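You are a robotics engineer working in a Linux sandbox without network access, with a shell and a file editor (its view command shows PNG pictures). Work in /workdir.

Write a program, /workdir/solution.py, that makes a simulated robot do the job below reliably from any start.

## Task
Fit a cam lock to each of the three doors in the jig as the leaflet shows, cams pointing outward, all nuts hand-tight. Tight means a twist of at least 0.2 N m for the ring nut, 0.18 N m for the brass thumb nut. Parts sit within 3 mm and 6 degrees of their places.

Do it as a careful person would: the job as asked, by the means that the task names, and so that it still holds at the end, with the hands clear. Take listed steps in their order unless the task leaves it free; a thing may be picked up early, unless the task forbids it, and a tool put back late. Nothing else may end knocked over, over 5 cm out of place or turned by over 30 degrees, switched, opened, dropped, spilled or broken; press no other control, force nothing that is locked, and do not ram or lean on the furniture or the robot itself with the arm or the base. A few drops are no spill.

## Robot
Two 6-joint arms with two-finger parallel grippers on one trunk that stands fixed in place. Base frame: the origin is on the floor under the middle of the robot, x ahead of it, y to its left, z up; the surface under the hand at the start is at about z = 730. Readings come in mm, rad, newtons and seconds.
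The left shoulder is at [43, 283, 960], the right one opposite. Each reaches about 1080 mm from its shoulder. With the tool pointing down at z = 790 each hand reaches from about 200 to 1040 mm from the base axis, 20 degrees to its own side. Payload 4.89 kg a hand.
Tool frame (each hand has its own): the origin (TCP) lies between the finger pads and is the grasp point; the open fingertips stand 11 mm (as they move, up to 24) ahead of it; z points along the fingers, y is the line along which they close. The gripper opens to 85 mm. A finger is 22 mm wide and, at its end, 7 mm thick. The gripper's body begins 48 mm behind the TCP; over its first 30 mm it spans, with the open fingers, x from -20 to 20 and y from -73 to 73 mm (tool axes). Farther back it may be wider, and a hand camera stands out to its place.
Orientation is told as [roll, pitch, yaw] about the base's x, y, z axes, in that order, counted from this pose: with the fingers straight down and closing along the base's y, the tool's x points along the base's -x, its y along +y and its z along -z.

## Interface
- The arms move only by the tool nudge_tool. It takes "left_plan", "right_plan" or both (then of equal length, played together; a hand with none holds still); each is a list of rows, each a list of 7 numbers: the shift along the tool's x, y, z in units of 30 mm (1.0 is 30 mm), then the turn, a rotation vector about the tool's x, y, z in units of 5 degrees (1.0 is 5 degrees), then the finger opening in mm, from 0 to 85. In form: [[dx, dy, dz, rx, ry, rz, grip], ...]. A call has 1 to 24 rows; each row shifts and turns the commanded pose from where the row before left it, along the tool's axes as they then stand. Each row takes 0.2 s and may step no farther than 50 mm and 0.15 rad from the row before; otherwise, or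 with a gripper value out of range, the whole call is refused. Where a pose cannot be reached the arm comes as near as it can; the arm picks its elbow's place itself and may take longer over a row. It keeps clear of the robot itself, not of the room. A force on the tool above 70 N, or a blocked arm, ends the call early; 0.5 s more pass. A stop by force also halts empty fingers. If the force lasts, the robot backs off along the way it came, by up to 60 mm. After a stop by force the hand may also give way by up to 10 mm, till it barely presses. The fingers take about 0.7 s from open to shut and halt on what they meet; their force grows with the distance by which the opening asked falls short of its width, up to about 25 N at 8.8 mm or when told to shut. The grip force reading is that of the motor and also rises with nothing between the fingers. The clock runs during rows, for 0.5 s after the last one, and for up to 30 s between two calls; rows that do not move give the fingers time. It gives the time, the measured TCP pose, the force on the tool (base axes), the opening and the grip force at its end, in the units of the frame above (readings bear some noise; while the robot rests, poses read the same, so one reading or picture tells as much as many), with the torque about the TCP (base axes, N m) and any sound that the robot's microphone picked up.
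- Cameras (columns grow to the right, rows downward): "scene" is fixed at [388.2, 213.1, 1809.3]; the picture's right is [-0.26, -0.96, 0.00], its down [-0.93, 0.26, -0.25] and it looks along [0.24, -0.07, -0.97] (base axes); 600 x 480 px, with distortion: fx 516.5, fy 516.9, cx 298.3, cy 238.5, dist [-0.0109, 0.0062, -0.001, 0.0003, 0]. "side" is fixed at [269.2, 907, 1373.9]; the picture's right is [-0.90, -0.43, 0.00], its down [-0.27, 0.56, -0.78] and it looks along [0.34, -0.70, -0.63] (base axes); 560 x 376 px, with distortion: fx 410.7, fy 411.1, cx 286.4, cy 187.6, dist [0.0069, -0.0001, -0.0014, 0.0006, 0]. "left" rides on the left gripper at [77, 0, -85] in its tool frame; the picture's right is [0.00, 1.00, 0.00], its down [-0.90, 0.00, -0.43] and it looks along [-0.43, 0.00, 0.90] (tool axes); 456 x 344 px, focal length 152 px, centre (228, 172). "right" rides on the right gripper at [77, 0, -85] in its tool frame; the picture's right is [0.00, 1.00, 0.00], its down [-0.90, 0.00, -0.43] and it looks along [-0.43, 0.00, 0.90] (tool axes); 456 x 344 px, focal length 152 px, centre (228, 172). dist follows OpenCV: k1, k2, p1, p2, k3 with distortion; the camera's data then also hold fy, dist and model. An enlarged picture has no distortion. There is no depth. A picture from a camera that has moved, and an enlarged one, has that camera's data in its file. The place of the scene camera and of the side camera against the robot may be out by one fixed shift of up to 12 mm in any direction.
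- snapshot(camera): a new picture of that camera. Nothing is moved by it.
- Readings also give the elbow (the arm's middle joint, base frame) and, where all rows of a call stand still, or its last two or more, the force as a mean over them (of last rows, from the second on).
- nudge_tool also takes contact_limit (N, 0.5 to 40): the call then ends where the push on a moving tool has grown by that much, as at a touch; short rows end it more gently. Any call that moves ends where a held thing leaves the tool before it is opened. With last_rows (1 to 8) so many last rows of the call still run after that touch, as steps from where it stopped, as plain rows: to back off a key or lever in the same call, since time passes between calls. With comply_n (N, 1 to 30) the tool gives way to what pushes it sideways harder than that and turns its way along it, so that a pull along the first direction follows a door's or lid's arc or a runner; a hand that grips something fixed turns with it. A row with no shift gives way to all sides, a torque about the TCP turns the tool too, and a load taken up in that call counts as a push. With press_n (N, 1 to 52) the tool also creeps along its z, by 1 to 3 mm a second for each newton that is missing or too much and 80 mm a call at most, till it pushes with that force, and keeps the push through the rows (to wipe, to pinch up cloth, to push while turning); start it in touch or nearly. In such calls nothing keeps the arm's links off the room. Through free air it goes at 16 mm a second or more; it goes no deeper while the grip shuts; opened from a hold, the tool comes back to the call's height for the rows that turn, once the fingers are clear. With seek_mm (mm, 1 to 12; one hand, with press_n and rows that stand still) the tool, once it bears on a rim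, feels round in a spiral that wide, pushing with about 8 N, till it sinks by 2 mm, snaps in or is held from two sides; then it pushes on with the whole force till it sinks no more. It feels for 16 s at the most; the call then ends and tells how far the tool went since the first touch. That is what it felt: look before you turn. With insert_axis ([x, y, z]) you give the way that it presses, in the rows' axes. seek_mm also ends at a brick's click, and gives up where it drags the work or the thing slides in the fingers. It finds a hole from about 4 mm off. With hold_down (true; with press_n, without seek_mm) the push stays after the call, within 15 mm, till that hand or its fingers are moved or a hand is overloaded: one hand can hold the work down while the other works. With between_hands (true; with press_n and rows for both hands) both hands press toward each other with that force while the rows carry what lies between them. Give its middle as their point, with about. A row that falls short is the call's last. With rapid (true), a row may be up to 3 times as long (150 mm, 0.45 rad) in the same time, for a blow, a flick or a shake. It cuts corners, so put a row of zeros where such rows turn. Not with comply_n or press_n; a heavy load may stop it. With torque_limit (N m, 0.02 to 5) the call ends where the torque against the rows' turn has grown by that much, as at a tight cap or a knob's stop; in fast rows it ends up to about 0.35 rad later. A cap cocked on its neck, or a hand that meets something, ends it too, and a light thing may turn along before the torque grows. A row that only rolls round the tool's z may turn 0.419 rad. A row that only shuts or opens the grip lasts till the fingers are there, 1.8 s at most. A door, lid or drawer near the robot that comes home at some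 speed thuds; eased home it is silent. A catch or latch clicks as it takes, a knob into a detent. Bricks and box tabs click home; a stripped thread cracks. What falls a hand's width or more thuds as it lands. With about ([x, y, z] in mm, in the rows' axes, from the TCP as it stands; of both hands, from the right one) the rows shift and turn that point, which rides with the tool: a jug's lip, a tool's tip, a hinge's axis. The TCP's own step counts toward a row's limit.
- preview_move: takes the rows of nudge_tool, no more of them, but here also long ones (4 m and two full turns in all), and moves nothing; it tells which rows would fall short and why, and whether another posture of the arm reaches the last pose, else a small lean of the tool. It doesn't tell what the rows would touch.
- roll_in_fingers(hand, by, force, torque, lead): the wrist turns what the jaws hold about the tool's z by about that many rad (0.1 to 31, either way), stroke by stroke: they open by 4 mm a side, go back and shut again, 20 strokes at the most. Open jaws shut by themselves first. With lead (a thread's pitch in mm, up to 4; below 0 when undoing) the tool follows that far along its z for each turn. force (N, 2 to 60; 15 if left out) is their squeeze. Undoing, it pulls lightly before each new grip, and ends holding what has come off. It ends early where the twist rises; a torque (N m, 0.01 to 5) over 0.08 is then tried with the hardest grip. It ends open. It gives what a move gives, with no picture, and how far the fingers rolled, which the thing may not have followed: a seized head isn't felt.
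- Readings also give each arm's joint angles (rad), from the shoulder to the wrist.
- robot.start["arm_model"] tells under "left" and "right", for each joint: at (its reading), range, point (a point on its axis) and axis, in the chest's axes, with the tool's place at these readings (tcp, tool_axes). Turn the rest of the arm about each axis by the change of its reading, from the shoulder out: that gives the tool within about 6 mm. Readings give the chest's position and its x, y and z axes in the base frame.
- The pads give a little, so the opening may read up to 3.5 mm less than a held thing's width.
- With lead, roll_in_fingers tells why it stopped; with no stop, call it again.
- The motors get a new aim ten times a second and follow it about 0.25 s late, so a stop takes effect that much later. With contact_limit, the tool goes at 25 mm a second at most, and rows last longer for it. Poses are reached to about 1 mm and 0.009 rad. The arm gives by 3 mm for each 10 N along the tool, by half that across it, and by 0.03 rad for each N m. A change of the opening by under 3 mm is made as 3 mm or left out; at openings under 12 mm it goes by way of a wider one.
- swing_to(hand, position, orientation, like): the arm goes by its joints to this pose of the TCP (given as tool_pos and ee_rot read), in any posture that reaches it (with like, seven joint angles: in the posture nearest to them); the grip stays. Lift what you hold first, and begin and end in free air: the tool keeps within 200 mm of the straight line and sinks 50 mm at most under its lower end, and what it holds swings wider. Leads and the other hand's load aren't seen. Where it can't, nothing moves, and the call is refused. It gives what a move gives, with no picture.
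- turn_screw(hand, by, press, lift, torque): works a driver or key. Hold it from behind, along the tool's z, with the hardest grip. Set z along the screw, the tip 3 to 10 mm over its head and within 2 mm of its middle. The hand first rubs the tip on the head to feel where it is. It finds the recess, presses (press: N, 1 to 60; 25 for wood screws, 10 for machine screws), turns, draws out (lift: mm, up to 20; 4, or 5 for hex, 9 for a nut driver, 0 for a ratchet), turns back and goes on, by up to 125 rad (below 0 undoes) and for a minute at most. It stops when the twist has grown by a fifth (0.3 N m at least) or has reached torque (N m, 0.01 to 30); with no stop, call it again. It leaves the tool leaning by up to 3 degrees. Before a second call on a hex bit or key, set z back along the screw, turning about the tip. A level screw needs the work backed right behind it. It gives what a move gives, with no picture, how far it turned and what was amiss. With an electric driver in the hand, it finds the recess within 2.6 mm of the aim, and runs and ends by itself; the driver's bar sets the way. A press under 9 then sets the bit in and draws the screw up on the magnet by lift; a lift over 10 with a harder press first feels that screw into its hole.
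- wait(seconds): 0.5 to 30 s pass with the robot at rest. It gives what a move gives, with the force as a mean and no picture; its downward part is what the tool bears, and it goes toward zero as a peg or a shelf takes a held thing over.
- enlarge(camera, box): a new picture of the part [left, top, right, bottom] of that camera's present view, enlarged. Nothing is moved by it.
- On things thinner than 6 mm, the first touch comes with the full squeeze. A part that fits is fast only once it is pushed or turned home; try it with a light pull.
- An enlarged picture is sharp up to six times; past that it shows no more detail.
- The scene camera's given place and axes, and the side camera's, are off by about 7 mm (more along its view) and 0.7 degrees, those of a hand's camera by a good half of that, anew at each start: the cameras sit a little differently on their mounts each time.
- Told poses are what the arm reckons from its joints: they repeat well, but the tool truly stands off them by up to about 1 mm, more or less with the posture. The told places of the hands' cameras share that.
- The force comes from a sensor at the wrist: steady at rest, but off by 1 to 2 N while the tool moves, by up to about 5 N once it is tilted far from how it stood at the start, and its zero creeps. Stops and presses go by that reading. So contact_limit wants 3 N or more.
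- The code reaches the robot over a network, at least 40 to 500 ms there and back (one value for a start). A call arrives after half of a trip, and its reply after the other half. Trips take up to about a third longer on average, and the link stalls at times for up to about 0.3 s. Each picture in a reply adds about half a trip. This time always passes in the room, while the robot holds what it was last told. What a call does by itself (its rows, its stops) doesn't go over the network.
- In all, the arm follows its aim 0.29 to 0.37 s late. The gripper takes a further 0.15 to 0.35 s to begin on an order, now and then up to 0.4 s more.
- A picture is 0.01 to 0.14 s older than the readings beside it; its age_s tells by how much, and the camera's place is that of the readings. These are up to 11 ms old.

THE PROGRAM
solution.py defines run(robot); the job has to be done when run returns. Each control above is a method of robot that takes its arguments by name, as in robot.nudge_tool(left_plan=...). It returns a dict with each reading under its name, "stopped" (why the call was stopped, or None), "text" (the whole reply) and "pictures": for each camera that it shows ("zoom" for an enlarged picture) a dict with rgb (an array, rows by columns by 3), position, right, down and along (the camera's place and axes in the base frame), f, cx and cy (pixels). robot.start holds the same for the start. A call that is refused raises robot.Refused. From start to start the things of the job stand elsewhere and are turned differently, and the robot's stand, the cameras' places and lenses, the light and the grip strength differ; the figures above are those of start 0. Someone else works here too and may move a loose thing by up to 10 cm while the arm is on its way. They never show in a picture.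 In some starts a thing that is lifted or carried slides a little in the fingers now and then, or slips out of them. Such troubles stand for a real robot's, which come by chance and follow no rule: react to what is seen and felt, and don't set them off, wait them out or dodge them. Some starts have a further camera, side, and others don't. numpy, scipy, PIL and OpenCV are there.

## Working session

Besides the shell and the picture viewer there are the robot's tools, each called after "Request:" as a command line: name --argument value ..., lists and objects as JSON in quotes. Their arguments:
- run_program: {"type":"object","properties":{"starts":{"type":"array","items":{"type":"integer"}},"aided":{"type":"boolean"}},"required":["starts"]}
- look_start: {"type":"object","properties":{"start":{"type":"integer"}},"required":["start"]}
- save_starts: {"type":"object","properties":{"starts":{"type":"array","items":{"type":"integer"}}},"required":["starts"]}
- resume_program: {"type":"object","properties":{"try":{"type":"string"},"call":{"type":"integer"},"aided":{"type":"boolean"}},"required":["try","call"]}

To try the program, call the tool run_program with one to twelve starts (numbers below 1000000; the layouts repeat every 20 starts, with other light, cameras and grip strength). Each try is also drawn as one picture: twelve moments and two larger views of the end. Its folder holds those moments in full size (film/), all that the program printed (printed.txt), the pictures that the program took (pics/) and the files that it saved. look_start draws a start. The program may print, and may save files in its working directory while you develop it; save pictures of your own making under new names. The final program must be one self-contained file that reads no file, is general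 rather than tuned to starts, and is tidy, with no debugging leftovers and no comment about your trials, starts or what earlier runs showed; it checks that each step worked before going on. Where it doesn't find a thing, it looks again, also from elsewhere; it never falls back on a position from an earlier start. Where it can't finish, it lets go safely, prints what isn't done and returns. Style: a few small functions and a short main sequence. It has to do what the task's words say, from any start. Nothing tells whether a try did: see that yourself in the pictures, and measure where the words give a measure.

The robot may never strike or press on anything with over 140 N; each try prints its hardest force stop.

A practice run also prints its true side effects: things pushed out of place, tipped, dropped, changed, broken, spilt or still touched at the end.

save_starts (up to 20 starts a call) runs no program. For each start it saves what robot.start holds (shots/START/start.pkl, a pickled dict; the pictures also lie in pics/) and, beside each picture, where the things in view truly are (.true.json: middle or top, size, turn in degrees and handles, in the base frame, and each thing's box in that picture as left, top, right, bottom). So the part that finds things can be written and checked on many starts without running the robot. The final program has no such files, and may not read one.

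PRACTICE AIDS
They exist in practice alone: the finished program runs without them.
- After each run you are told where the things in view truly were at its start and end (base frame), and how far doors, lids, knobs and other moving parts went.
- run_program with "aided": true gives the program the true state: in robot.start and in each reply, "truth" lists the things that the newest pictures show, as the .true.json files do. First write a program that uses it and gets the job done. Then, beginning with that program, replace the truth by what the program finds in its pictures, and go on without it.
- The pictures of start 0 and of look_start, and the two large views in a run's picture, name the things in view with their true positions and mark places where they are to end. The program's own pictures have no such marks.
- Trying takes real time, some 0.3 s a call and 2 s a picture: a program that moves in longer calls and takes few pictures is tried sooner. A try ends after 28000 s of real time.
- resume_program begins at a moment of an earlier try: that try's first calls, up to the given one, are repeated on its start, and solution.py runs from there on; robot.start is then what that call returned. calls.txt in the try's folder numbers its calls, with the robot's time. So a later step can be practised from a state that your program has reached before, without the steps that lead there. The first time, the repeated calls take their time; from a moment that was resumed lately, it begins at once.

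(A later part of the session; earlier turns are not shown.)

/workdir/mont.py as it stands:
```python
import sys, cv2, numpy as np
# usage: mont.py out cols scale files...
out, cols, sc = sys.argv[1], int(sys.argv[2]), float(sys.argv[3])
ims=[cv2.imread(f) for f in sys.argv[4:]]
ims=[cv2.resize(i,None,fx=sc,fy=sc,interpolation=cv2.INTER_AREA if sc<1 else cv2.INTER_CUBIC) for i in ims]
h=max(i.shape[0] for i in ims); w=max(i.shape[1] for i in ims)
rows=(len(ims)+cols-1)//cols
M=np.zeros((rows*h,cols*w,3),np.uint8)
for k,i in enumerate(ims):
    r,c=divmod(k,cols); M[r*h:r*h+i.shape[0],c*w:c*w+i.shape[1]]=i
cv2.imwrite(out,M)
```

View /workdir/tmp/a.png

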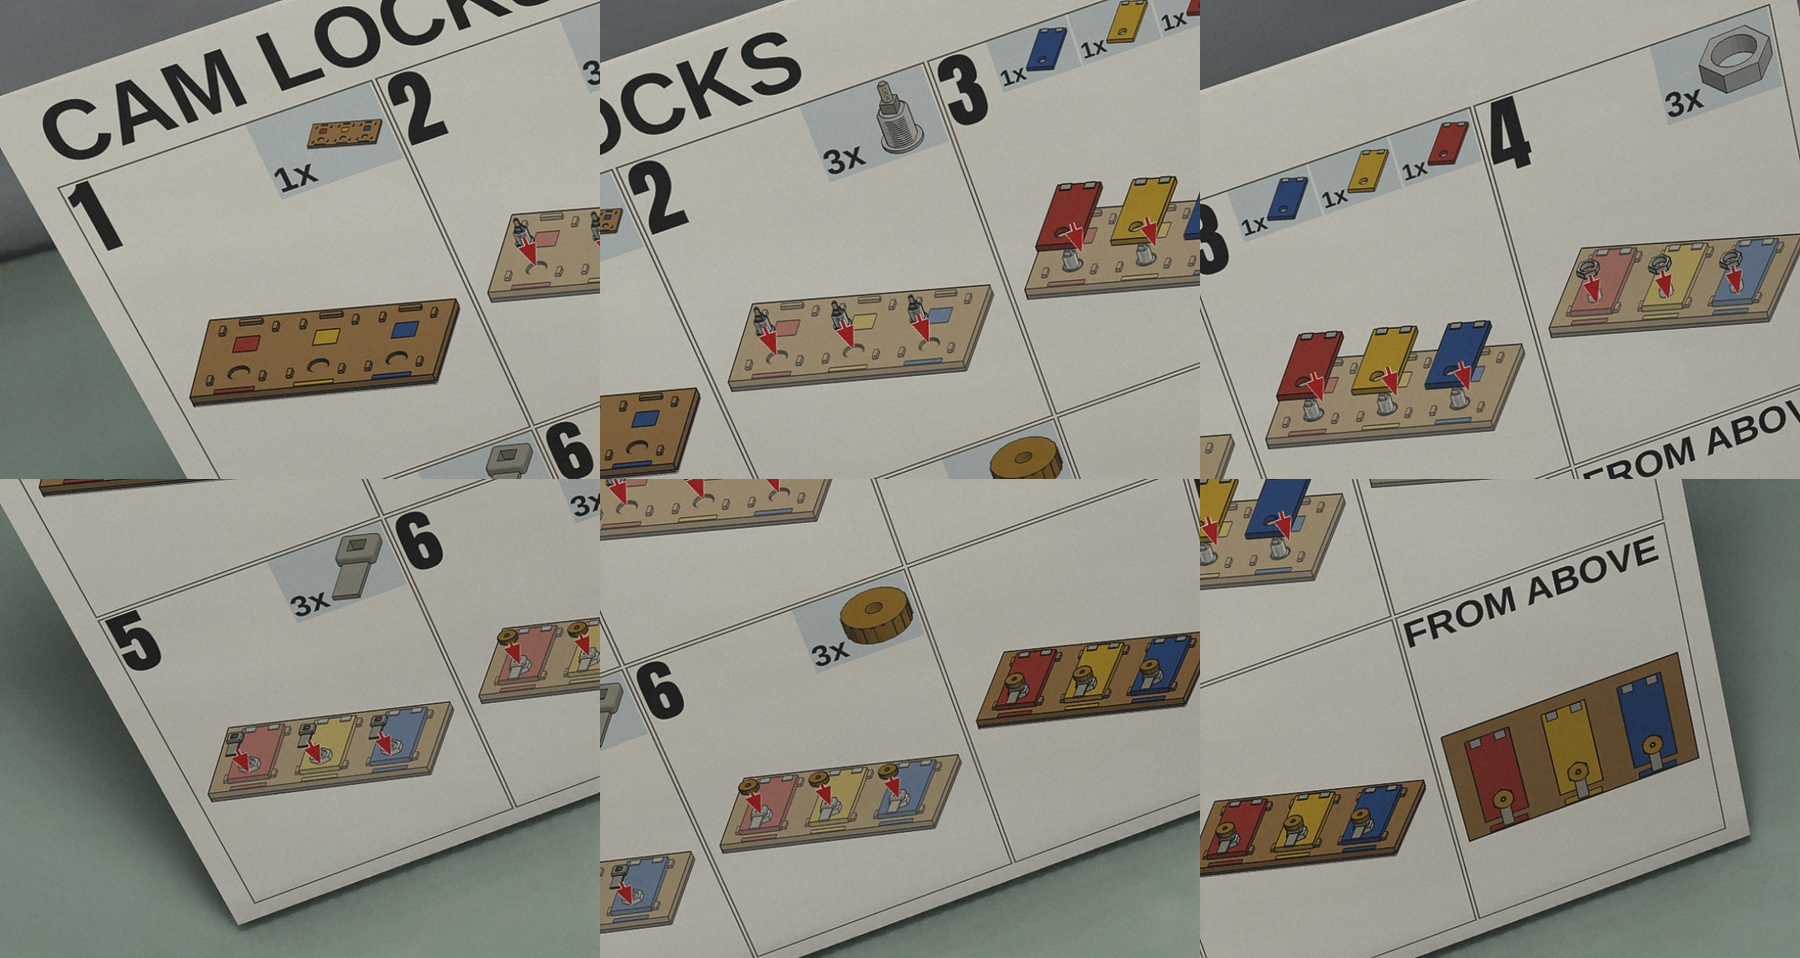

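View /workdir/tmp/b.png

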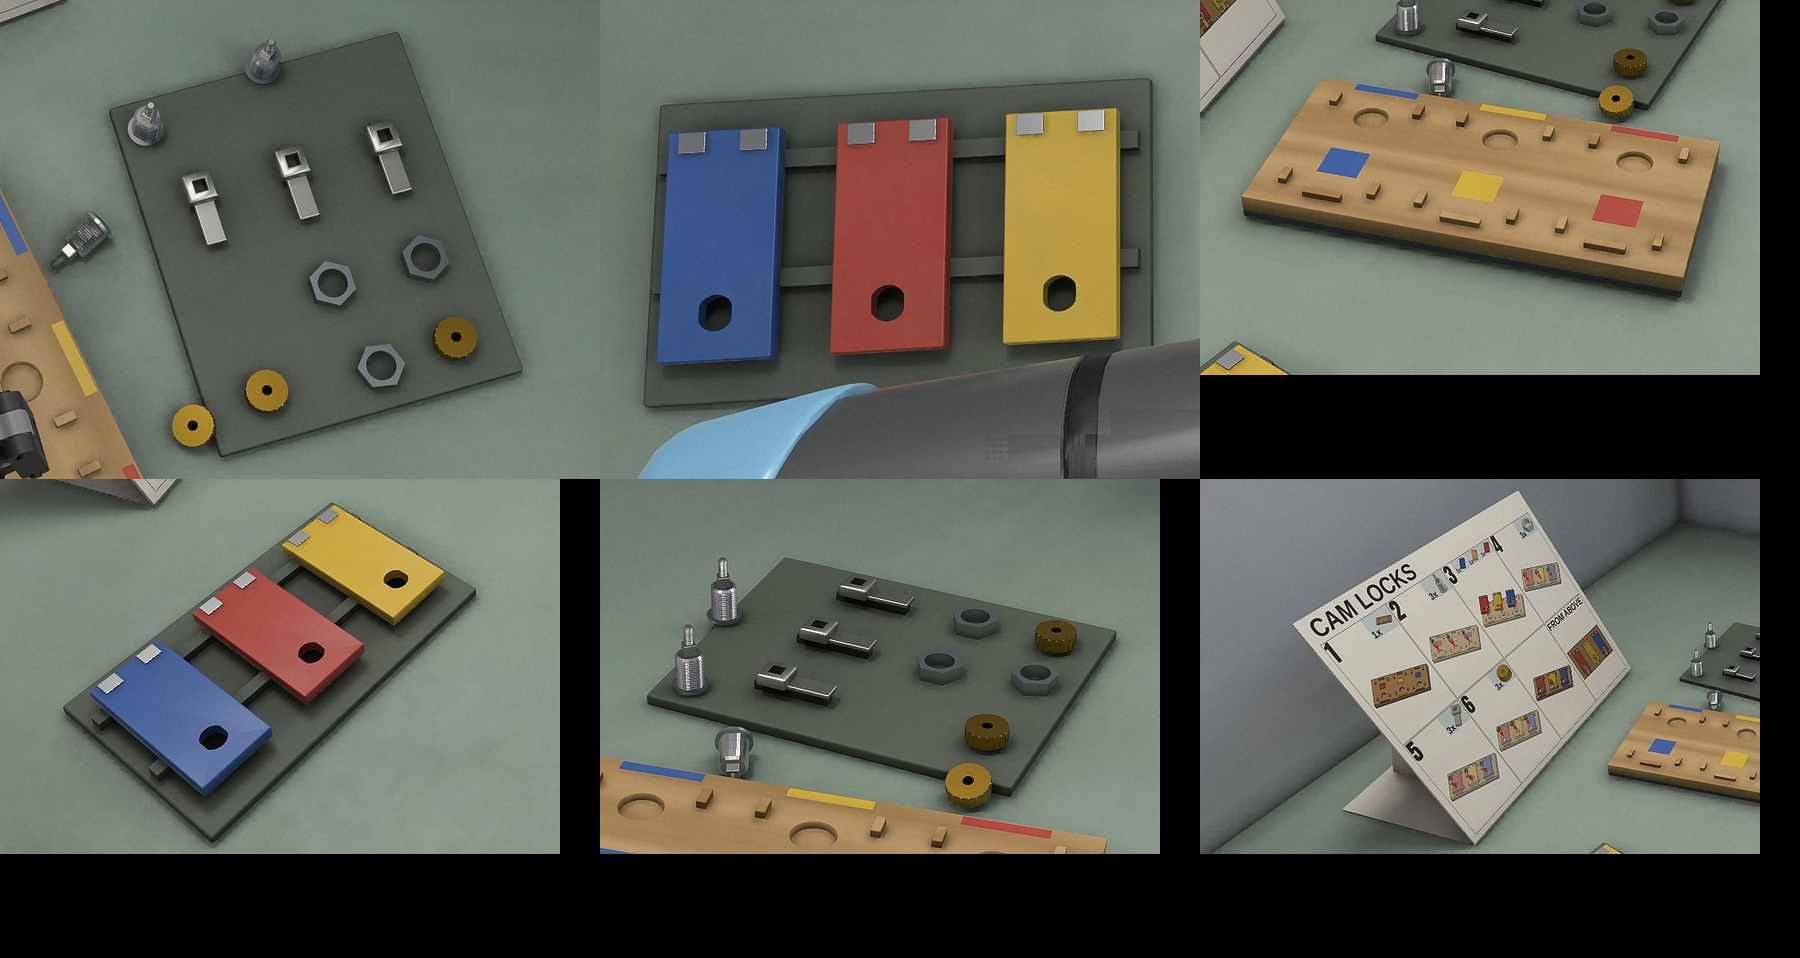

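```bash
cd /workdir; cat > listt.py <<'E'
import json,glob,pickle
for s in range(20):
    T={}
    for f in sorted(glob.glob(f'shots/{s}/pics/*.true.json')):
        for t in json.load(open(f))['things']:
            T[(t['name'],tuple(t['centre']))]=t
    st=pickle.load(open(f'shots/{s}/start.pkl','rb'))
    print('== start',s, list(st['pictures']), 'L',st['left_tool_pos'],'R',st['right_tool_pos'], st['chest position'], 'scene',st['pictures']['scene']['position'], st['pictures']['scene']['rgb'].shape, st['pictures']['scene']['f'], st['pictures']['left']['rgb'].shape,st['pictures']['left']['f'])
    for k in sorted(T):
        t=T[k]; print('   ',t['name'][:12].ljust(12),[int(x) for x in t['centre']],[int(x) for x in t['size']],int(t['yaw']),t['tilt'],[int(x) for x in t['foot_top_z']])
E
python3 listt.py > tmp/truth.txt; head -150 tmp/truth.txt; python3 mont.py tmp/a.png 4 0.8 shots/{0..11}/pics/000_scene.png; python3 mont.py tmp/b.png 4 0.8 shots/{12..19}/pics/000_scene.png
```

```text
== start 0 ['scene', 'right', 'left', 'side'] L [512.2, 228.4, 1069.9] R [681.6, -280.9, 1014.3] [0.1, -0.0, 960.0] scene [ 388.2  213.1 1809.3] (480, 600, 3) 516.5 (344, 456, 3) 152.5
    blue pigeonh [657, 607, 752] [58, 120, 11] -103 0 [746, 757]
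    brass thumb  [564, 30, 738] [26, 26, 12] 11 18 [727, 748]
    brass thumb  [572, -142, 744] [26, 26, 12] -90 0 [738, 750]
    brass thumb  [572, -18, 744] [26, 26, 12] -90 0 [738, 750]
    door jig     [613, 162, 742] [310, 156, 25] 9 0 [730, 755]
    lock barrel  [698, 67, 738] [23, 23, 44] -79 100 [722, 754]
    lock barrel  [760, 2, 760] [23, 23, 44] 132 0 [738, 782]
    lock barrel  [780, -84, 760] [23, 23, 44] 34 0 [738, 782]
    lock cam     [696, -142, 749] [20, 48, 8] -90 0 [745, 753]
    lock cam     [696, -80, 749] [20, 48, 8] -90 0 [745, 753]
    lock cam     [696, -18, 749] [20, 48, 8] -90 0 [745, 753]
    red pigeonho [638, 521, 752] [58, 120, 11] -103 0 [746, 757]
    ring nut     [568, -92, 742] [26, 30, 9] -70 0 [738, 747]
    ring nut     [627, -142, 742] [26, 30, 9] -90 0 [738, 747]
    ring nut     [627, -80, 742] [26, 30, 9] -90 0 [738, 747]
    yellow pigeo [618, 436, 752] [58, 120, 11] -103 0 [746, 757]
== start 1 ['scene', 'right', 'left', 'side'] L [519.7, 210.0, 1068.0] R [546.5, -249.6, 1019.6] [-0.1, 0.1, 960.0] scene [ 367.    37.  1827.8] (480, 600, 3) 579.7 (344, 456, 3) 152.5
    blue pigeonh [652, 585, 752] [58, 120, 11] -94 0 [746, 757]
    brass thumb  [534, -204, 740] [26, 26, 12] 79 34 [726, 753]
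    brass thumb  [563, -154, 744] [26, 26, 12] 88 0 [738, 750]
    brass thumb  [704, -21, 738] [26, 26, 12] -32 20 [726, 750]
    door jig     [629, 195, 742] [310, 156, 25] -178 0 [730, 755]
    lock barrel  [745, -122, 760] [23, 23, 44] 95 0 [738, 782]
    lock barrel  [757, -68, 760] [23, 23, 44] -90 0 [738, 782]
    lock barrel  [817, -250, 739] [23, 23, 44] -132 98 [720, 758]
    lock cam     [696, -192, 749] [20, 48, 8] -90 0 [745, 753]
    lock cam     [696, -130, 749] [20, 48, 8] -90 0 [745, 753]
    lock cam     [696, -68, 749] [20, 48, 8] -90 0 [745, 753]
    red pigeonho [646, 497, 752] [58, 120, 11] -94 0 [746, 757]
    ring nut     [617, -234, 741] [26, 30, 9] -58 29 [728, 754]
    ring nut     [627, -130, 742] [26, 30, 9] -90 0 [738, 747]
    ring nut     [647, -24, 740] [26, 30, 9] 6 25 [729, 751]
    yellow pigeo [641, 409, 752] [58, 120, 11] -94 0 [746, 757]
== start 2 ['scene', 'right', 'left', 'side'] L [534.2, 170.7, 987.6] R [618.5, -358.3, 1065.7] [0.1, 0.0, 959.8] scene [ 382.5  -34.2 1841.7] (480, 600, 3) 577.8 (344, 456, 3) 152.5
    blue pigeonh [649, 627, 752] [58, 120, 11] -78 0 [746, 757]
    brass thumb  [536, -172, 740] [26, 26, 12] -153 42 [724, 756]
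    brass thumb  [572, -80, 744] [26, 26, 12] -90 0 [738, 750]
    brass thumb  [630, 5, 744] [26, 26, 12] -52 0 [738, 750]
    door jig     [667, 210, 742] [310, 156, 25] -90 0 [730, 755]
    lock barrel  [601, -221, 739] [23, 23, 44] -6 98 [720, 758]
    lock barrel  [757, -80, 760] [23, 23, 44] -90 0 [738, 782]
    lock barrel  [759, -35, 760] [23, 23, 44] -141 0 [738, 782]
    lock cam     [696, -142, 749] [20, 48, 8] -90 0 [745, 753]
    lock cam     [696, -80, 749] [20, 48, 8] -90 0 [745, 753]
    lock cam     [696, -18, 749] [20, 48, 8] -90 0 [745, 753]
    red pigeonho [668, 541, 752] [58, 120, 11] -78 0 [746, 757]
    ring nut     [599, -126, 742] [26, 30, 9] 47 0 [738, 747]
    ring nut     [722, 24, 741] [26, 30, 9] 94 33 [730, 752]
    ring nut     [779, -184, 740] [26, 30, 9] -103 22 [728, 751]
    yellow pigeo [687, 455, 752] [58, 120, 11] -78 0 [746, 757]
== start 3 ['scene', 'right', 'left', 'side'] L [610.3, 152.9, 1023.8] R [656.6, -319.8, 1022.5] [0.2, 0.0, 960.0] scene [ 729.3  221.9 1827.8] (480, 600, 3) 506.5 (344, 456, 3) 152.5
    blue pigeonh [665, 581, 752] [58, 120, 11] -98 0 [746, 757]
    brass thumb  [560, -70, 744] [26, 26, 12] -89 0 [738, 750]
    brass thumb  [561, -132, 744] [26, 26, 12] -89 0 [738, 750]
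    brass thumb  [705, -237, 738] [26, 26, 12] 120 21 [726, 750]
    door jig     [667, 160, 742] [310, 156, 25] -90 0 [730, 755]
    lock barrel  [574, -265, 739] [23, 23, 44] -176 98 [722, 756]
    lock barrel  [662, -1, 751] [23, 23, 44] 85 54 [729, 773]
    lock barrel  [745, -66, 760] [23, 23, 44] -89 0 [738, 782]
    lock cam     [684, -67, 749] [20, 48, 8] -89 0 [745, 753]
    lock cam     [685, -129, 749] [20, 48, 8] -89 0 [745, 753]
    lock cam     [687, -191, 749] [20, 48, 8] -89 0 [745, 753]
    red pigeonho [652, 494, 752] [58, 120, 11] -98 0 [746, 757]
    ring nut     [615, -69, 742] [26, 30, 9] -89 0 [738, 747]
    ring nut     [616, -131, 742] [26, 30, 9] -89 0 [738, 747]
    ring nut     [767, -232, 740] [26, 30, 9] -80 25 [730, 750]
    yellow pigeo [640, 407, 752] [58, 120, 11] -98 0 [746, 757]
== start 4 ['scene', 'right', 'left', 'side'] L [642.1, 292.8, 1075.5] R [696.2, -353.6, 1000.3] [0.0, 0.0, 960.1] scene [ 253.    14.3 1803.3] (480, 600, 3) 453.6 (344, 456, 3) 152.5
    blue pigeonh [660, 633, 752] [58, 120, 11] -103 0 [746, 757]
    brass thumb  [563, -68, 744] [26, 26, 12] 14 0 [738, 750]
    brass thumb  [572, -142, 744] [26, 26, 12] -90 0 [738, 750]
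    brass thumb  [611, -13, 744] [26, 26, 12] 177 0 [738, 750]
    door jig     [667, 210, 742] [310, 156, 25] -90 0 [730, 755]
    lock barrel  [757, -80, 760] [23, 23, 44] -90 0 [738, 782]
    lock barrel  [757, -18, 760] [23, 23, 44] -90 0 [738, 782]
    lock barrel  [821, -163, 739] [23, 23, 44] -87 98 [722, 756]
    lock cam     [696, -142, 749] [20, 48, 8] -90 0 [745, 753]
    lock cam     [696, -80, 749] [20, 48, 8] -90 0 [745, 753]
    lock cam     [696, -18, 749] [20, 48, 8] -90 0 [745, 753]
    red pigeonho [640, 547, 752] [58, 120, 11] -103 0 [746, 757]
    ring nut     [555, 63, 734] [26, 30, 9] -109 0 [730, 739]
    ring nut     [588, -186, 740] [26, 30, 9] 106 24 [729, 751]
    ring nut     [609, -91, 742] [26, 30, 9] -88 0 [738, 747]
    yellow pigeo [621, 461, 752] [58, 120, 11] -103 0 [746, 757]
== start 5 ['scene', 'right', 'left', 'side'] L [575.0, 229.8, 1014.6] R [552.9, -258.0, 1081.8] [0.0, 0.2, 959.8] scene [ 682.5   65.7 1818.4] (480, 600, 3) 498.1 (344, 456, 3) 152.5
    blue pigeonh [642, 627, 752] [58, 120, 11] -96 0 [746, 757]
    brass thumb  [536, -133, 744] [26, 26, 12] -62 0 [738, 750]
    brass thumb  [630, -111, 744] [26, 26, 12] -103 0 [738, 750]
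    brass thumb  [669, 37, 736] [26, 26, 12] -147 0 [730, 742]
    door jig     [631, 169, 742] [310, 156, 25] 1 0 [730, 755]
    lock barrel  [727, 46, 752] [23, 23, 44] 162 0 [730, 774]
    lock barrel  [755, -82, 760] [23, 23, 44] 48 0 [738, 782]
    lock barrel  [763, -168, 760] [23, 23, 44] -175 0 [738, 782]
    lock cam     [686, -155, 749] [20, 48, 8] -93 0 [745, 753]
    lock cam     [689, -93, 749] [20, 48, 8] -93 0 [745, 753]
    lock cam     [692, -31, 749] [20, 48, 8] -93 0 [745, 753]
    red pigeonho [634, 540, 752] [58, 120, 11] -96 0 [746, 757]
    ring nut     [536, -184, 741] [26, 30, 9] -106 28 [729, 753]
    ring nut     [586, 34, 734] [26, 30, 9] 62 0 [730, 739]
    ring nut     [623, -28, 742] [26, 30, 9] -93 0 [738, 747]
    yellow pigeo [625, 452, 752] [58, 120, 11] -96 0 [746, 757]
== start 6 ['scene', 'right', 'left', 'side'] L [537.7, 158.7, 1076.2] R [583.4, -256.0, 1030.6] [0.2, 0.2, 959.9] scene [ 759.4  327.8 1784.5] (480, 600, 3) 468.4 (344, 456, 3) 152.5
    blue pigeonh [607, 584, 752] [58, 120, 11] -81 0 [746, 757]
    brass thumb  [504, -14, 736] [26, 26, 12] 52 0 [730, 742]
    brass thumb  [520, -116, 744] [26, 26, 12] 84 0 [738, 750]
    brass thumb  [582, -236, 741] [26, 26, 12] -103 40 [726, 755]
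    door jig     [565, 201, 742] [310, 156, 25] 166 0 [730, 755]
    lock barrel  [508, -62, 760] [23, 23, 44] 113 0 [738, 782]
    lock barrel  [528, 13, 739] [23, 23, 44] 176 97 [720, 758]
    lock barrel  [768, -178, 738] [23, 23, 44] -5 100 [723, 753]
    lock cam     [646, -192, 749] [20, 48, 8] -90 0 [745, 753]
    lock cam     [646, -130, 749] [20, 48, 8] -90 0 [745, 753]
    lock cam     [646, -68, 749] [20, 48, 8] -90 0 [745, 753]
    red pigeonho [622, 498, 752] [58, 120, 11] -81 0 [746, 757]
    ring nut     [577, -130, 742] [26, 30, 9] -90 0 [738, 747]
    ring nut     [577, -68, 742] [26, 30, 9] -90 0 [738, 747]
    ring nut     [675, -228, 742] [26, 30, 9] -89 0 [738, 747]
    yellow pigeo [636, 411, 752] [58, 120, 11] -81 0 [746, 757]
== start 7 ['scene', 'right', 'left', 'side'] L [534.1, 170.8, 1025.1] R [605.4, -305.2, 977.6] [-0.1, 0.1, 960.2] scene [ 419.1  208.9 1829.9] (480, 600, 3) 566.1 (344, 456, 3) 152.5
    blue pigeonh [688, 623, 752] [58, 120, 11] -101 0 [746, 757]
    brass thumb  [586, -159, 741] [26, 26, 12] -71 43 [724, 757]
    brass thumb  [674, -32, 744] [26, 26, 12] 41 0 [738, 750]
    brass thumb  [690, -127, 744] [26, 26, 12] -66 0 [738, 750]
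    door jig     [717, 210, 742] [310, 156, 25] -90 0 [730, 755]
    lock barrel  [617, -22, 760] [23, 23, 44] 146 0 [738, 782]
    lock barrel  [689, 45, 748] [23, 23, 44] -166 66 [725, 772]
    lock barrel  [868, -134, 739] [23, 23, 44] 102 98 [722, 756]
    lock cam     [746, -142, 749] [20, 48, 8] -90 0 [745, 753]
    lock cam     [746, -80, 749] [20, 48, 8] -90 0 [745, 753]
    lock cam     [746, -18, 749] [20, 48, 8] -90 0 [745, 753]
    red pigeonho [672, 536, 752] [58, 120, 11] -101 0 [746, 757]
    ring nut     [613, -89, 742] [26, 30, 9] -91 0 [738, 747]
    ring nut     [618, 28, 739] [26, 30, 9] 87 24 [730, 749]
    ring nut     [688, -175, 742] [26, 30, 9] -171 0 [738, 747]
    yellow pigeo [656, 450, 752] [58, 120, 11] -101 0 [746, 757]
== start 8 ['scene', 'right', 'left', 'side'] L [685.8, 182.6, 986.6] R [546.6, -343.4, 1006.9] [-0.0, 0.0, 960.1] scene [ 442.   -94.3 1814.2] (480, 600, 3) 539.3 (344, 456, 3) 152.5
    blue pigeonh [557, 580, 752] [58, 120, 11] -89 0 [746, 757]
    brass thumb  [522, -130, 744] [26, 26, 12] -90 0 [738, 750]
    brass thumb  [536, -226, 744] [26, 26, 12] 123 0 [738, 750]
    brass thumb  [706, 24, 736] [26, 26, 12] 44 0 [730, 742]
    door jig     [555, 195, 742] [310, 156, 25] -155 0 [730, 755]
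    lock barrel  [707, -130, 760] [23, 23, 44] -90 0 [738, 782]
    lock barrel  [707, -68, 760] [23, 23, 44] -90 0 [738, 782]
    lock barrel  [770, -203, 739] [23, 23, 44] -97 98 [720, 758]
    lock cam     [646, -192, 749] [20, 48, 8] -90 0 [745, 753]
    lock cam     [646, -130, 749] [20, 48, 8] -90 0 [745, 753]
    lock cam     [646, -68, 749] [20, 48, 8] -90 0 [745, 753]
    red pigeonho [557, 492, 752] [58, 120, 11] -89 0 [746, 757]
    ring nut     [577, -130, 742] [26, 30, 9] -90 0 [738, 747]
```

View /workdir/tmp/a.png

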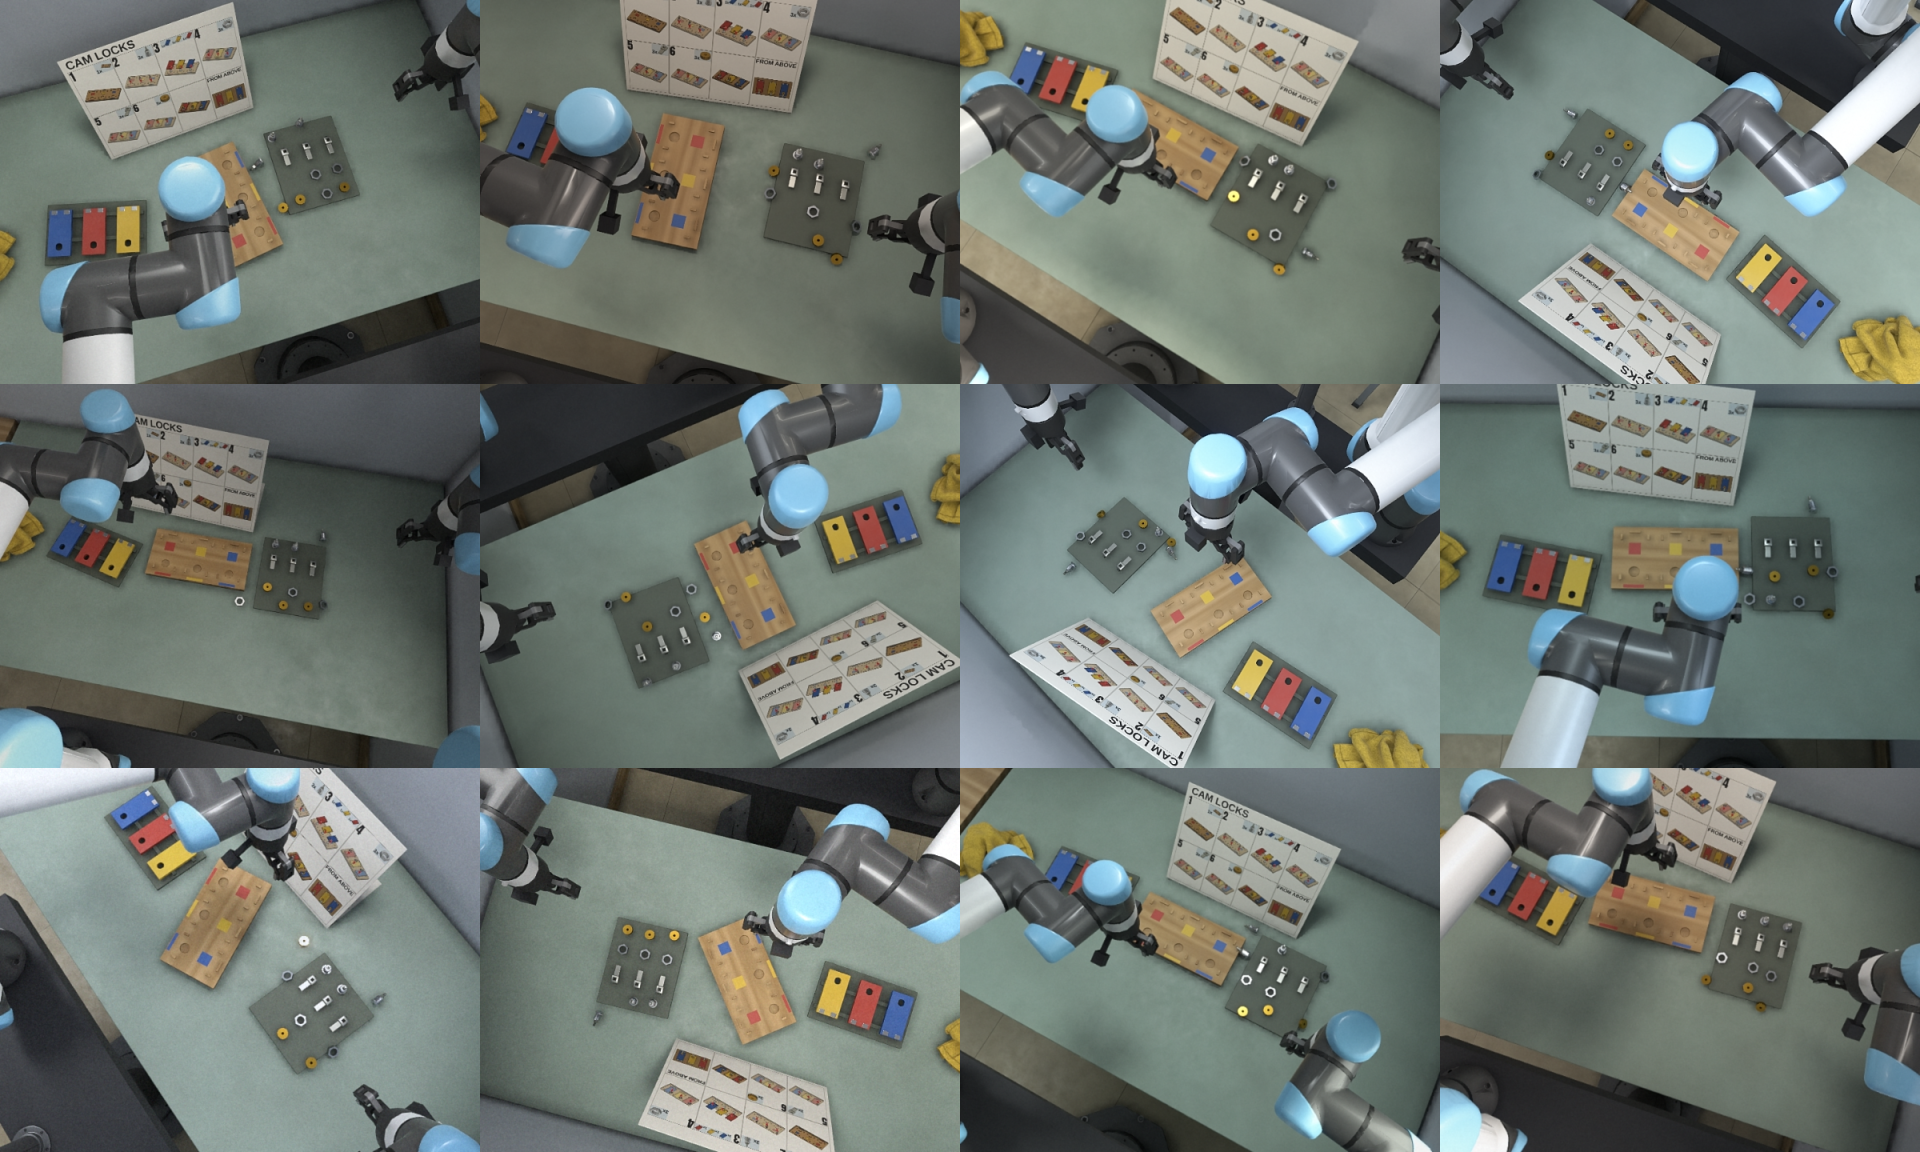

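View /workdir/tmp/b.png

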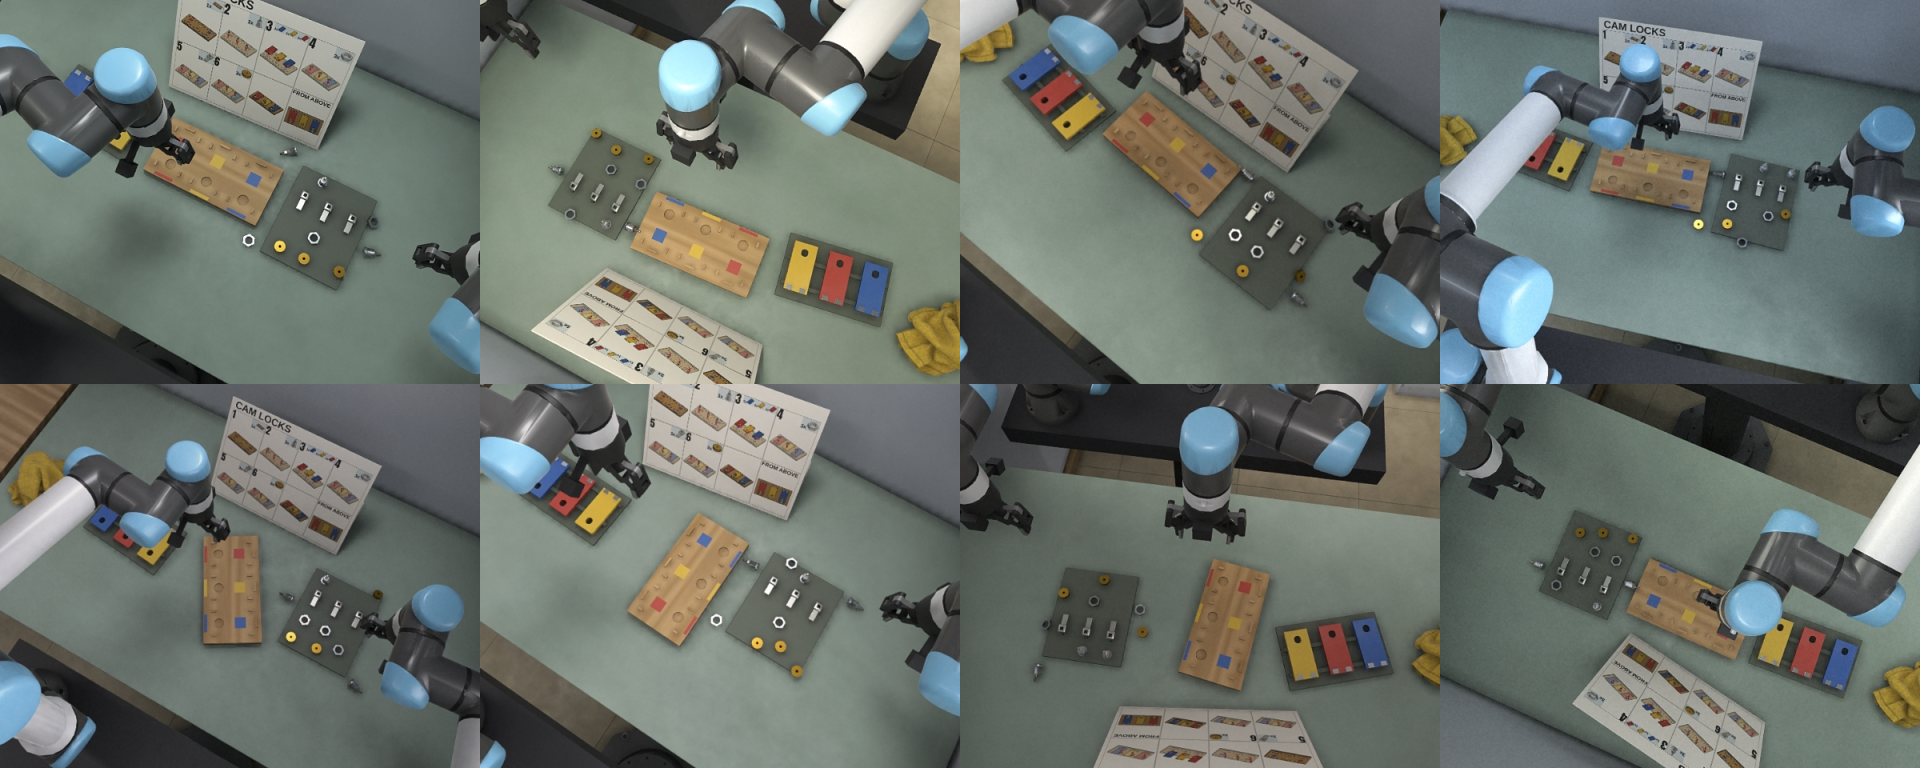

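```bash
cd /workdir; sed -n 151,400p tmp/truth.txt | grep -v -e 'pigeo' -e 'lock cam' | cut -c1-110; grep -e 'lock cam' tmp/truth.txt | awk '{print $9,$10}' | sort | uniq -c; python3 -c "
import pickle
s=pickle.load(open('shots/0/start.pkl','rb')); print(s['arm_model'])"
```

```text
    ring nut     [595, -236, 740] [26, 30, 9] 75 25 [729, 751]
    ring nut     [617, -24, 740] [26, 30, 9] 10 25 [729, 752]
== start 9 ['scene', 'right', 'left', 'side'] L [589.3, 68.5, 1038.8] R [598.7, -422.8, 973.8] [0.0, 0.0, 960.
    brass thumb  [607, -176, 744] [26, 26, 12] 34 0 [738, 750]
    brass thumb  [621, -242, 744] [26, 26, 12] -89 0 [738, 750]
    brass thumb  [622, -304, 744] [26, 26, 12] -89 0 [738, 750]
    door jig     [674, 42, 742] [310, 156, 25] -143 0 [730, 755]
    lock barrel  [798, -187, 760] [23, 23, 44] 88 0 [738, 782]
    lock barrel  [806, -238, 760] [23, 23, 44] -89 0 [738, 782]
    lock barrel  [875, -323, 739] [23, 23, 44] 76 98 [722, 756]
    ring nut     [675, -179, 742] [26, 30, 9] -89 0 [738, 747]
    ring nut     [676, -241, 742] [26, 30, 9] -89 0 [738, 747]
    ring nut     [677, -303, 742] [26, 30, 9] -89 0 [738, 747]
== start 10 ['scene', 'right', 'left', 'side'] L [550.7, 104.2, 1047.1] R [502.4, -351.8, 1062.7] [-0.1, 0.2, 
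    brass thumb  [603, -179, 744] [26, 26, 12] 126 0 [738, 750]
    brass thumb  [638, -238, 744] [26, 26, 12] -49 0 [738, 750]
    brass thumb  [650, -335, 741] [26, 26, 12] 122 49 [724, 758]
    door jig     [717, 60, 742] [310, 156, 25] -90 0 [730, 755]
    lock barrel  [754, -102, 751] [23, 23, 44] -105 54 [727, 775]
    lock barrel  [812, -199, 760] [23, 23, 44] 82 0 [738, 782]
    lock barrel  [834, -93, 739] [23, 23, 44] 172 98 [720, 758]
    ring nut     [687, -222, 742] [26, 30, 9] -178 0 [738, 747]
    ring nut     [687, -149, 742] [26, 30, 9] 35 0 [738, 747]
    ring nut     [799, -335, 741] [26, 30, 9] -7 26 [729, 752]
== start 11 ['scene', 'right', 'left', 'side'] L [681.4, 174.2, 1010.3] R [557.3, -270.6, 1033.0] [-0.1, -0.0,
    brass thumb  [492, -198, 740] [26, 26, 12] 144 41 [724, 756]
    brass thumb  [513, -42, 738] [26, 26, 12] 81 20 [727, 749]
    brass thumb  [527, -150, 744] [26, 26, 12] -87 0 [738, 750]
    door jig     [643, 154, 742] [310, 156, 25] -86 0 [730, 755]
    lock barrel  [708, -79, 760] [23, 23, 44] -87 0 [738, 782]
    lock barrel  [711, -141, 760] [23, 23, 44] -87 0 [738, 782]
    lock barrel  [715, -203, 760] [23, 23, 44] -87 0 [738, 782]
    ring nut     [575, -199, 742] [26, 30, 9] 68 0 [738, 747]
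    ring nut     [580, -61, 742] [26, 30, 9] 142 0 [738, 747]
    ring nut     [582, -147, 742] [26, 30, 9] -87 0 [738, 747]
== start 12 ['scene', 'right', 'left', 'side'] L [547.5, 119.5, 987.8] R [568.2, -445.8, 1009.0] [0.0, -0.1, 9
    brass thumb  [522, -230, 744] [26, 26, 12] -90 0 [738, 750]
    brass thumb  [522, -168, 744] [26, 26, 12] -90 0 [738, 750]
    brass thumb  [532, -315, 744] [26, 26, 12] -146 0 [738, 750]
    door jig     [617, 60, 742] [310, 156, 25] -90 0 [730, 755]
    lock barrel  [610, -367, 739] [23, 23, 44] -172 98 [720, 758]
    lock barrel  [711, -192, 760] [23, 23, 44] 71 0 [738, 782]
    lock barrel  [746, -83, 738] [23, 23, 44] -56 100 [723, 754]
    ring nut     [503, -96, 734] [26, 30, 9] 170 0 [730, 739]
    ring nut     [577, -230, 742] [26, 30, 9] -90 0 [738, 747]
    ring nut     [678, -339, 739] [26, 30, 9] -35 21 [728, 751]
== start 13 ['scene', 'right', 'left', 'side'] L [534.2, 167.8, 1068.0] R [496.4, -260.2, 1073.8] [0.0, 0.1, 9
    brass thumb  [508, -165, 744] [26, 26, 12] 163 0 [738, 750]
    brass thumb  [509, -6, 744] [26, 26, 12] -95 0 [738, 750]
    brass thumb  [525, -94, 744] [26, 26, 12] -55 0 [738, 750]
    door jig     [644, 214, 742] [310, 156, 25] -86 0 [730, 755]
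    lock barrel  [641, -214, 738] [23, 23, 44] -102 100 [722, 754]
    lock barrel  [687, 50, 748] [23, 23, 44] 16 67 [725, 771]
    lock barrel  [707, -18, 760] [23, 23, 44] -90 0 [738, 782]
    ring nut     [577, -80, 742] [26, 30, 9] -90 0 [738, 747]
    ring nut     [577, 9, 742] [26, 30, 9] -15 0 [738, 747]
    ring nut     [726, -112, 742] [26, 30, 9] -114 0 [738, 747]
== start 14 ['scene', 'right', 'left', 'side'] L [679.8, 241.1, 1027.8] R [643.5, -220.4, 1014.0] [0.0, 0.1, 9
    brass thumb  [520, -83, 744] [26, 26, 12] -91 0 [738, 750]
    brass thumb  [523, 48, 736] [26, 26, 12] 124 0 [730, 742]
    brass thumb  [590, -191, 740] [26, 26, 12] -169 39 [726, 755]
    door jig     [646, 219, 742] [310, 156, 25] -94 0 [730, 755]
    lock barrel  [546, -220, 739] [23, 23, 44] -171 97 [721, 758]
    lock barrel  [698, -33, 760] [23, 23, 44] -82 0 [738, 782]
    lock barrel  [712, 48, 748] [23, 23, 44] 172 67 [727, 769]
    ring nut     [575, -84, 742] [26, 30, 9] -91 0 [738, 747]
    ring nut     [576, -22, 742] [26, 30, 9] -91 0 [738, 747]
    ring nut     [728, -180, 741] [26, 30, 9] -170 27 [728, 753]
== start 15 ['scene', 'right', 'left', 'side'] L [638.0, 158.5, 982.0] R [544.2, -267.5, 1074.2] [-0.1, 0.1, 9
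    brass thumb  [508, 3, 736] [26, 26, 12] 37 0 [730, 742]
    brass thumb  [523, -73, 744] [26, 26, 12] -93 0 [738, 750]
    brass thumb  [583, -222, 744] [26, 26, 12] 175 0 [738, 750]
    door jig     [617, 160, 742] [310, 156, 25] -90 0 [730, 755]
    lock barrel  [664, -20, 739] [23, 23, 44] -174 97 [720, 758]
    lock barrel  [703, -222, 760] [23, 23, 44] -57 0 [738, 782]
    lock barrel  [704, -145, 760] [23, 23, 44] -93 0 [738, 782]
    ring nut     [484, -121, 740] [26, 30, 9] 147 24 [728, 752]
    ring nut     [568, -178, 742] [26, 30, 9] -117 0 [738, 747]
    ring nut     [578, -76, 742] [26, 30, 9] -93 0 [738, 747]
== start 16 ['scene', 'right', 'left', 'side'] L [569.7, 230.5, 1036.7] R [541.8, -250.9, 1021.2] [0.0, -0.1, 
    brass thumb  [517, -57, 744] [26, 26, 12] -156 0 [738, 750]
    brass thumb  [522, -130, 744] [26, 26, 12] -90 0 [738, 750]
    brass thumb  [741, -213, 738] [26, 26, 12] -36 20 [726, 750]
    door jig     [561, 149, 742] [310, 156, 25] -150 0 [730, 755]
    lock barrel  [482, -266, 739] [23, 23, 44] 172 98 [720, 758]
    lock barrel  [615, 6, 739] [23, 23, 44] -10 98 [720, 758]
    lock barrel  [707, -68, 760] [23, 23, 44] -90 0 [738, 782]
    ring nut     [547, -183, 742] [26, 30, 9] 24 0 [738, 747]
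    ring nut     [577, -130, 742] [26, 30, 9] -90 0 [738, 747]
    ring nut     [577, -68, 742] [26, 30, 9] -90 0 [738, 747]
== start 17 ['scene', 'right', 'left', 'side'] L [620.8, 304.8, 1075.9] R [683.8, -284.4, 995.9] [-0.0, 0.1, 9
    brass thumb  [548, -171, 744] [26, 26, 12] -3 0 [738, 750]
    brass thumb  [556, -60, 744] [26, 26, 12] -160 0 [738, 750]
    brass thumb  [578, -111, 744] [26, 26, 12] -69 0 [738, 750]
    door jig     [610, 166, 742] [310, 156, 25] -2 0 [730, 755]
    lock barrel  [722, 55, 738] [23, 23, 44] 76 100 [722, 754]
    lock barrel  [757, -80, 760] [23, 23, 44] -90 0 [738, 782]
    lock barrel  [766, -220, 739] [23, 23, 44] 7 98 [720, 758]
    ring nut     [554, 52, 734] [26, 30, 9] -178 0 [730, 739]
    ring nut     [627, -80, 742] [26, 30, 9] -90 0 [738, 747]
    ring nut     [774, -33, 742] [26, 30, 9] 110 0 [738, 747]
== start 18 ['scene', 'right', 'left', 'side'] L [552.5, 92.9, 1051.7] R [561.6, -330.7, 990.2] [0.1, 0.0, 960
    brass thumb  [567, -166, 744] [26, 26, 12] -171 0 [738, 750]
    brass thumb  [617, -262, 744] [26, 26, 12] -64 0 [738, 750]
    brass thumb  [689, -42, 736] [26, 26, 12] 177 0 [730, 742]
    door jig     [633, 163, 742] [310, 156, 25] -9 0 [730, 755]
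    lock barrel  [757, -180, 760] [23, 23, 44] -90 0 [738, 782]
    lock barrel  [757, -118, 760] [23, 23, 44] -90 0 [738, 782]
    lock barrel  [824, -280, 738] [23, 23, 44] 164 100 [722, 754]
    ring nut     [627, -180, 742] [26, 30, 9] -90 0 [738, 747]
    ring nut     [631, -60, 734] [26, 30, 9] -27 0 [730, 739]
    ring nut     [704, -286, 740] [26, 30, 9] 177 24 [730, 751]
== start 19 ['scene', 'right', 'left', 'side'] L [691.5, 229.5, 978.1] R [634.5, -271.7, 1018.4] [0.1, 0.1, 96
    brass thumb  [610, -58, 744] [26, 26, 12] 104 0 [738, 750]
    brass thumb  [627, -138, 744] [26, 26, 12] -89 0 [738, 750]
    brass thumb  [651, -194, 744] [26, 26, 12] -115 0 [738, 750]
    door jig     [717, 160, 742] [310, 156, 25] -90 0 [730, 755]
    lock barrel  [725, -6, 748] [23, 23, 44] -61 67 [727, 769]
    lock barrel  [774, -269, 738] [23, 23, 44] 106 100 [722, 754]
    lock barrel  [811, -73, 760] [23, 23, 44] -89 0 [738, 782]
    ring nut     [681, -75, 742] [26, 30, 9] -89 0 [738, 747]
    ring nut     [682, -137, 742] [26, 30, 9] -89 0 [738, 747]
    ring nut     [804, -194, 742] [26, 30, 9] 178 0 [738, 747]
      3 -87 0
      9 -89 0
     39 -90 0
      3 -91 0
      6 -93 0
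{'left': {'at': [0.12427, -0.02985, 0.0, 1.78774, 1.75737, 1.57097, 0.12479], 'range': [[-2.96706, 2.96706], [-1.65806, 1.95477], [0.0, 0.0], [0.03491, 2.86234], [-1.15192, 4.76475], [-2.96706, 2.96706], [-3.05433, 3.05433]], 'point': [[60.0, 420.0, 0.0], [42.9, 283.1, 0.0], [42.9, 283.1, 0.0], [46.5, 414.6, 424.8], [428.7, 366.9, 351.9], [413.0, 240.9, 351.9], [512.1, 228.5, 251.9]], 'axis': [[0.0, 0.0, -1.0], [0.124, 0.9923, 0.0], [0.0, 0.0, 0.0], [0.124, 0.9923, 0.0], [-0.124, -0.9923, 0.0], [0.9923, -0.124, -0.0005], [0.0004, -0.0003, 1.0]], 'slides': [False, False, False, False, False, False, False], 'tcp': [512.1, 228.5, 109.8], 'tool_axes': [[-1.0, -0.0004, 0.0004], [-0.0004, 1.0, 0.0003], [-0.0004, 0.0003, -1.0]]}, 'right': {'at': [0.00785, 0.34662, 0.0, 1.49138, 1.83905, 1.5701, 0.00716], 'range': [[-2.96706, 2.96706], [-1.65806, 1.95477], [0.0, 0.0], [0.03491, 2.86234], [-1.15192, 4.76475], [-2.96706, 2.96706], [-3.05433, 3.05433]], 'point': [[60.0, -420.0, 0.0], [58.9, -282.0, 0.0], [58.9, -282.0, 0.0], [204.3, -411.9, 399.7], [582.4, -408.9, 296.3], [581.4, -281.9, 296.3], [681.5, -281.0, 196.4]], 'axis': [[0.0, 0.0, 1.0], [-0.0079, 1.0, 0.0], [0.0, 0.0, 0.0], [-0.0079, 1.0, 0.0], [0.0079, -1.0, 0.0], [-1.0, -0.0079, -0.0012], [0.0012, 0.0008, -1.0]], 'slides': [False, False, False, False, False, False, False], 'tcp': [681.7, -280.9, 54.3], 'tool_axes': [[-1.0, -0.0008, -0.0012], [-0.0008, 1.0, 0.0008], [0.0012, 0.0008, -1.0]]}}
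```

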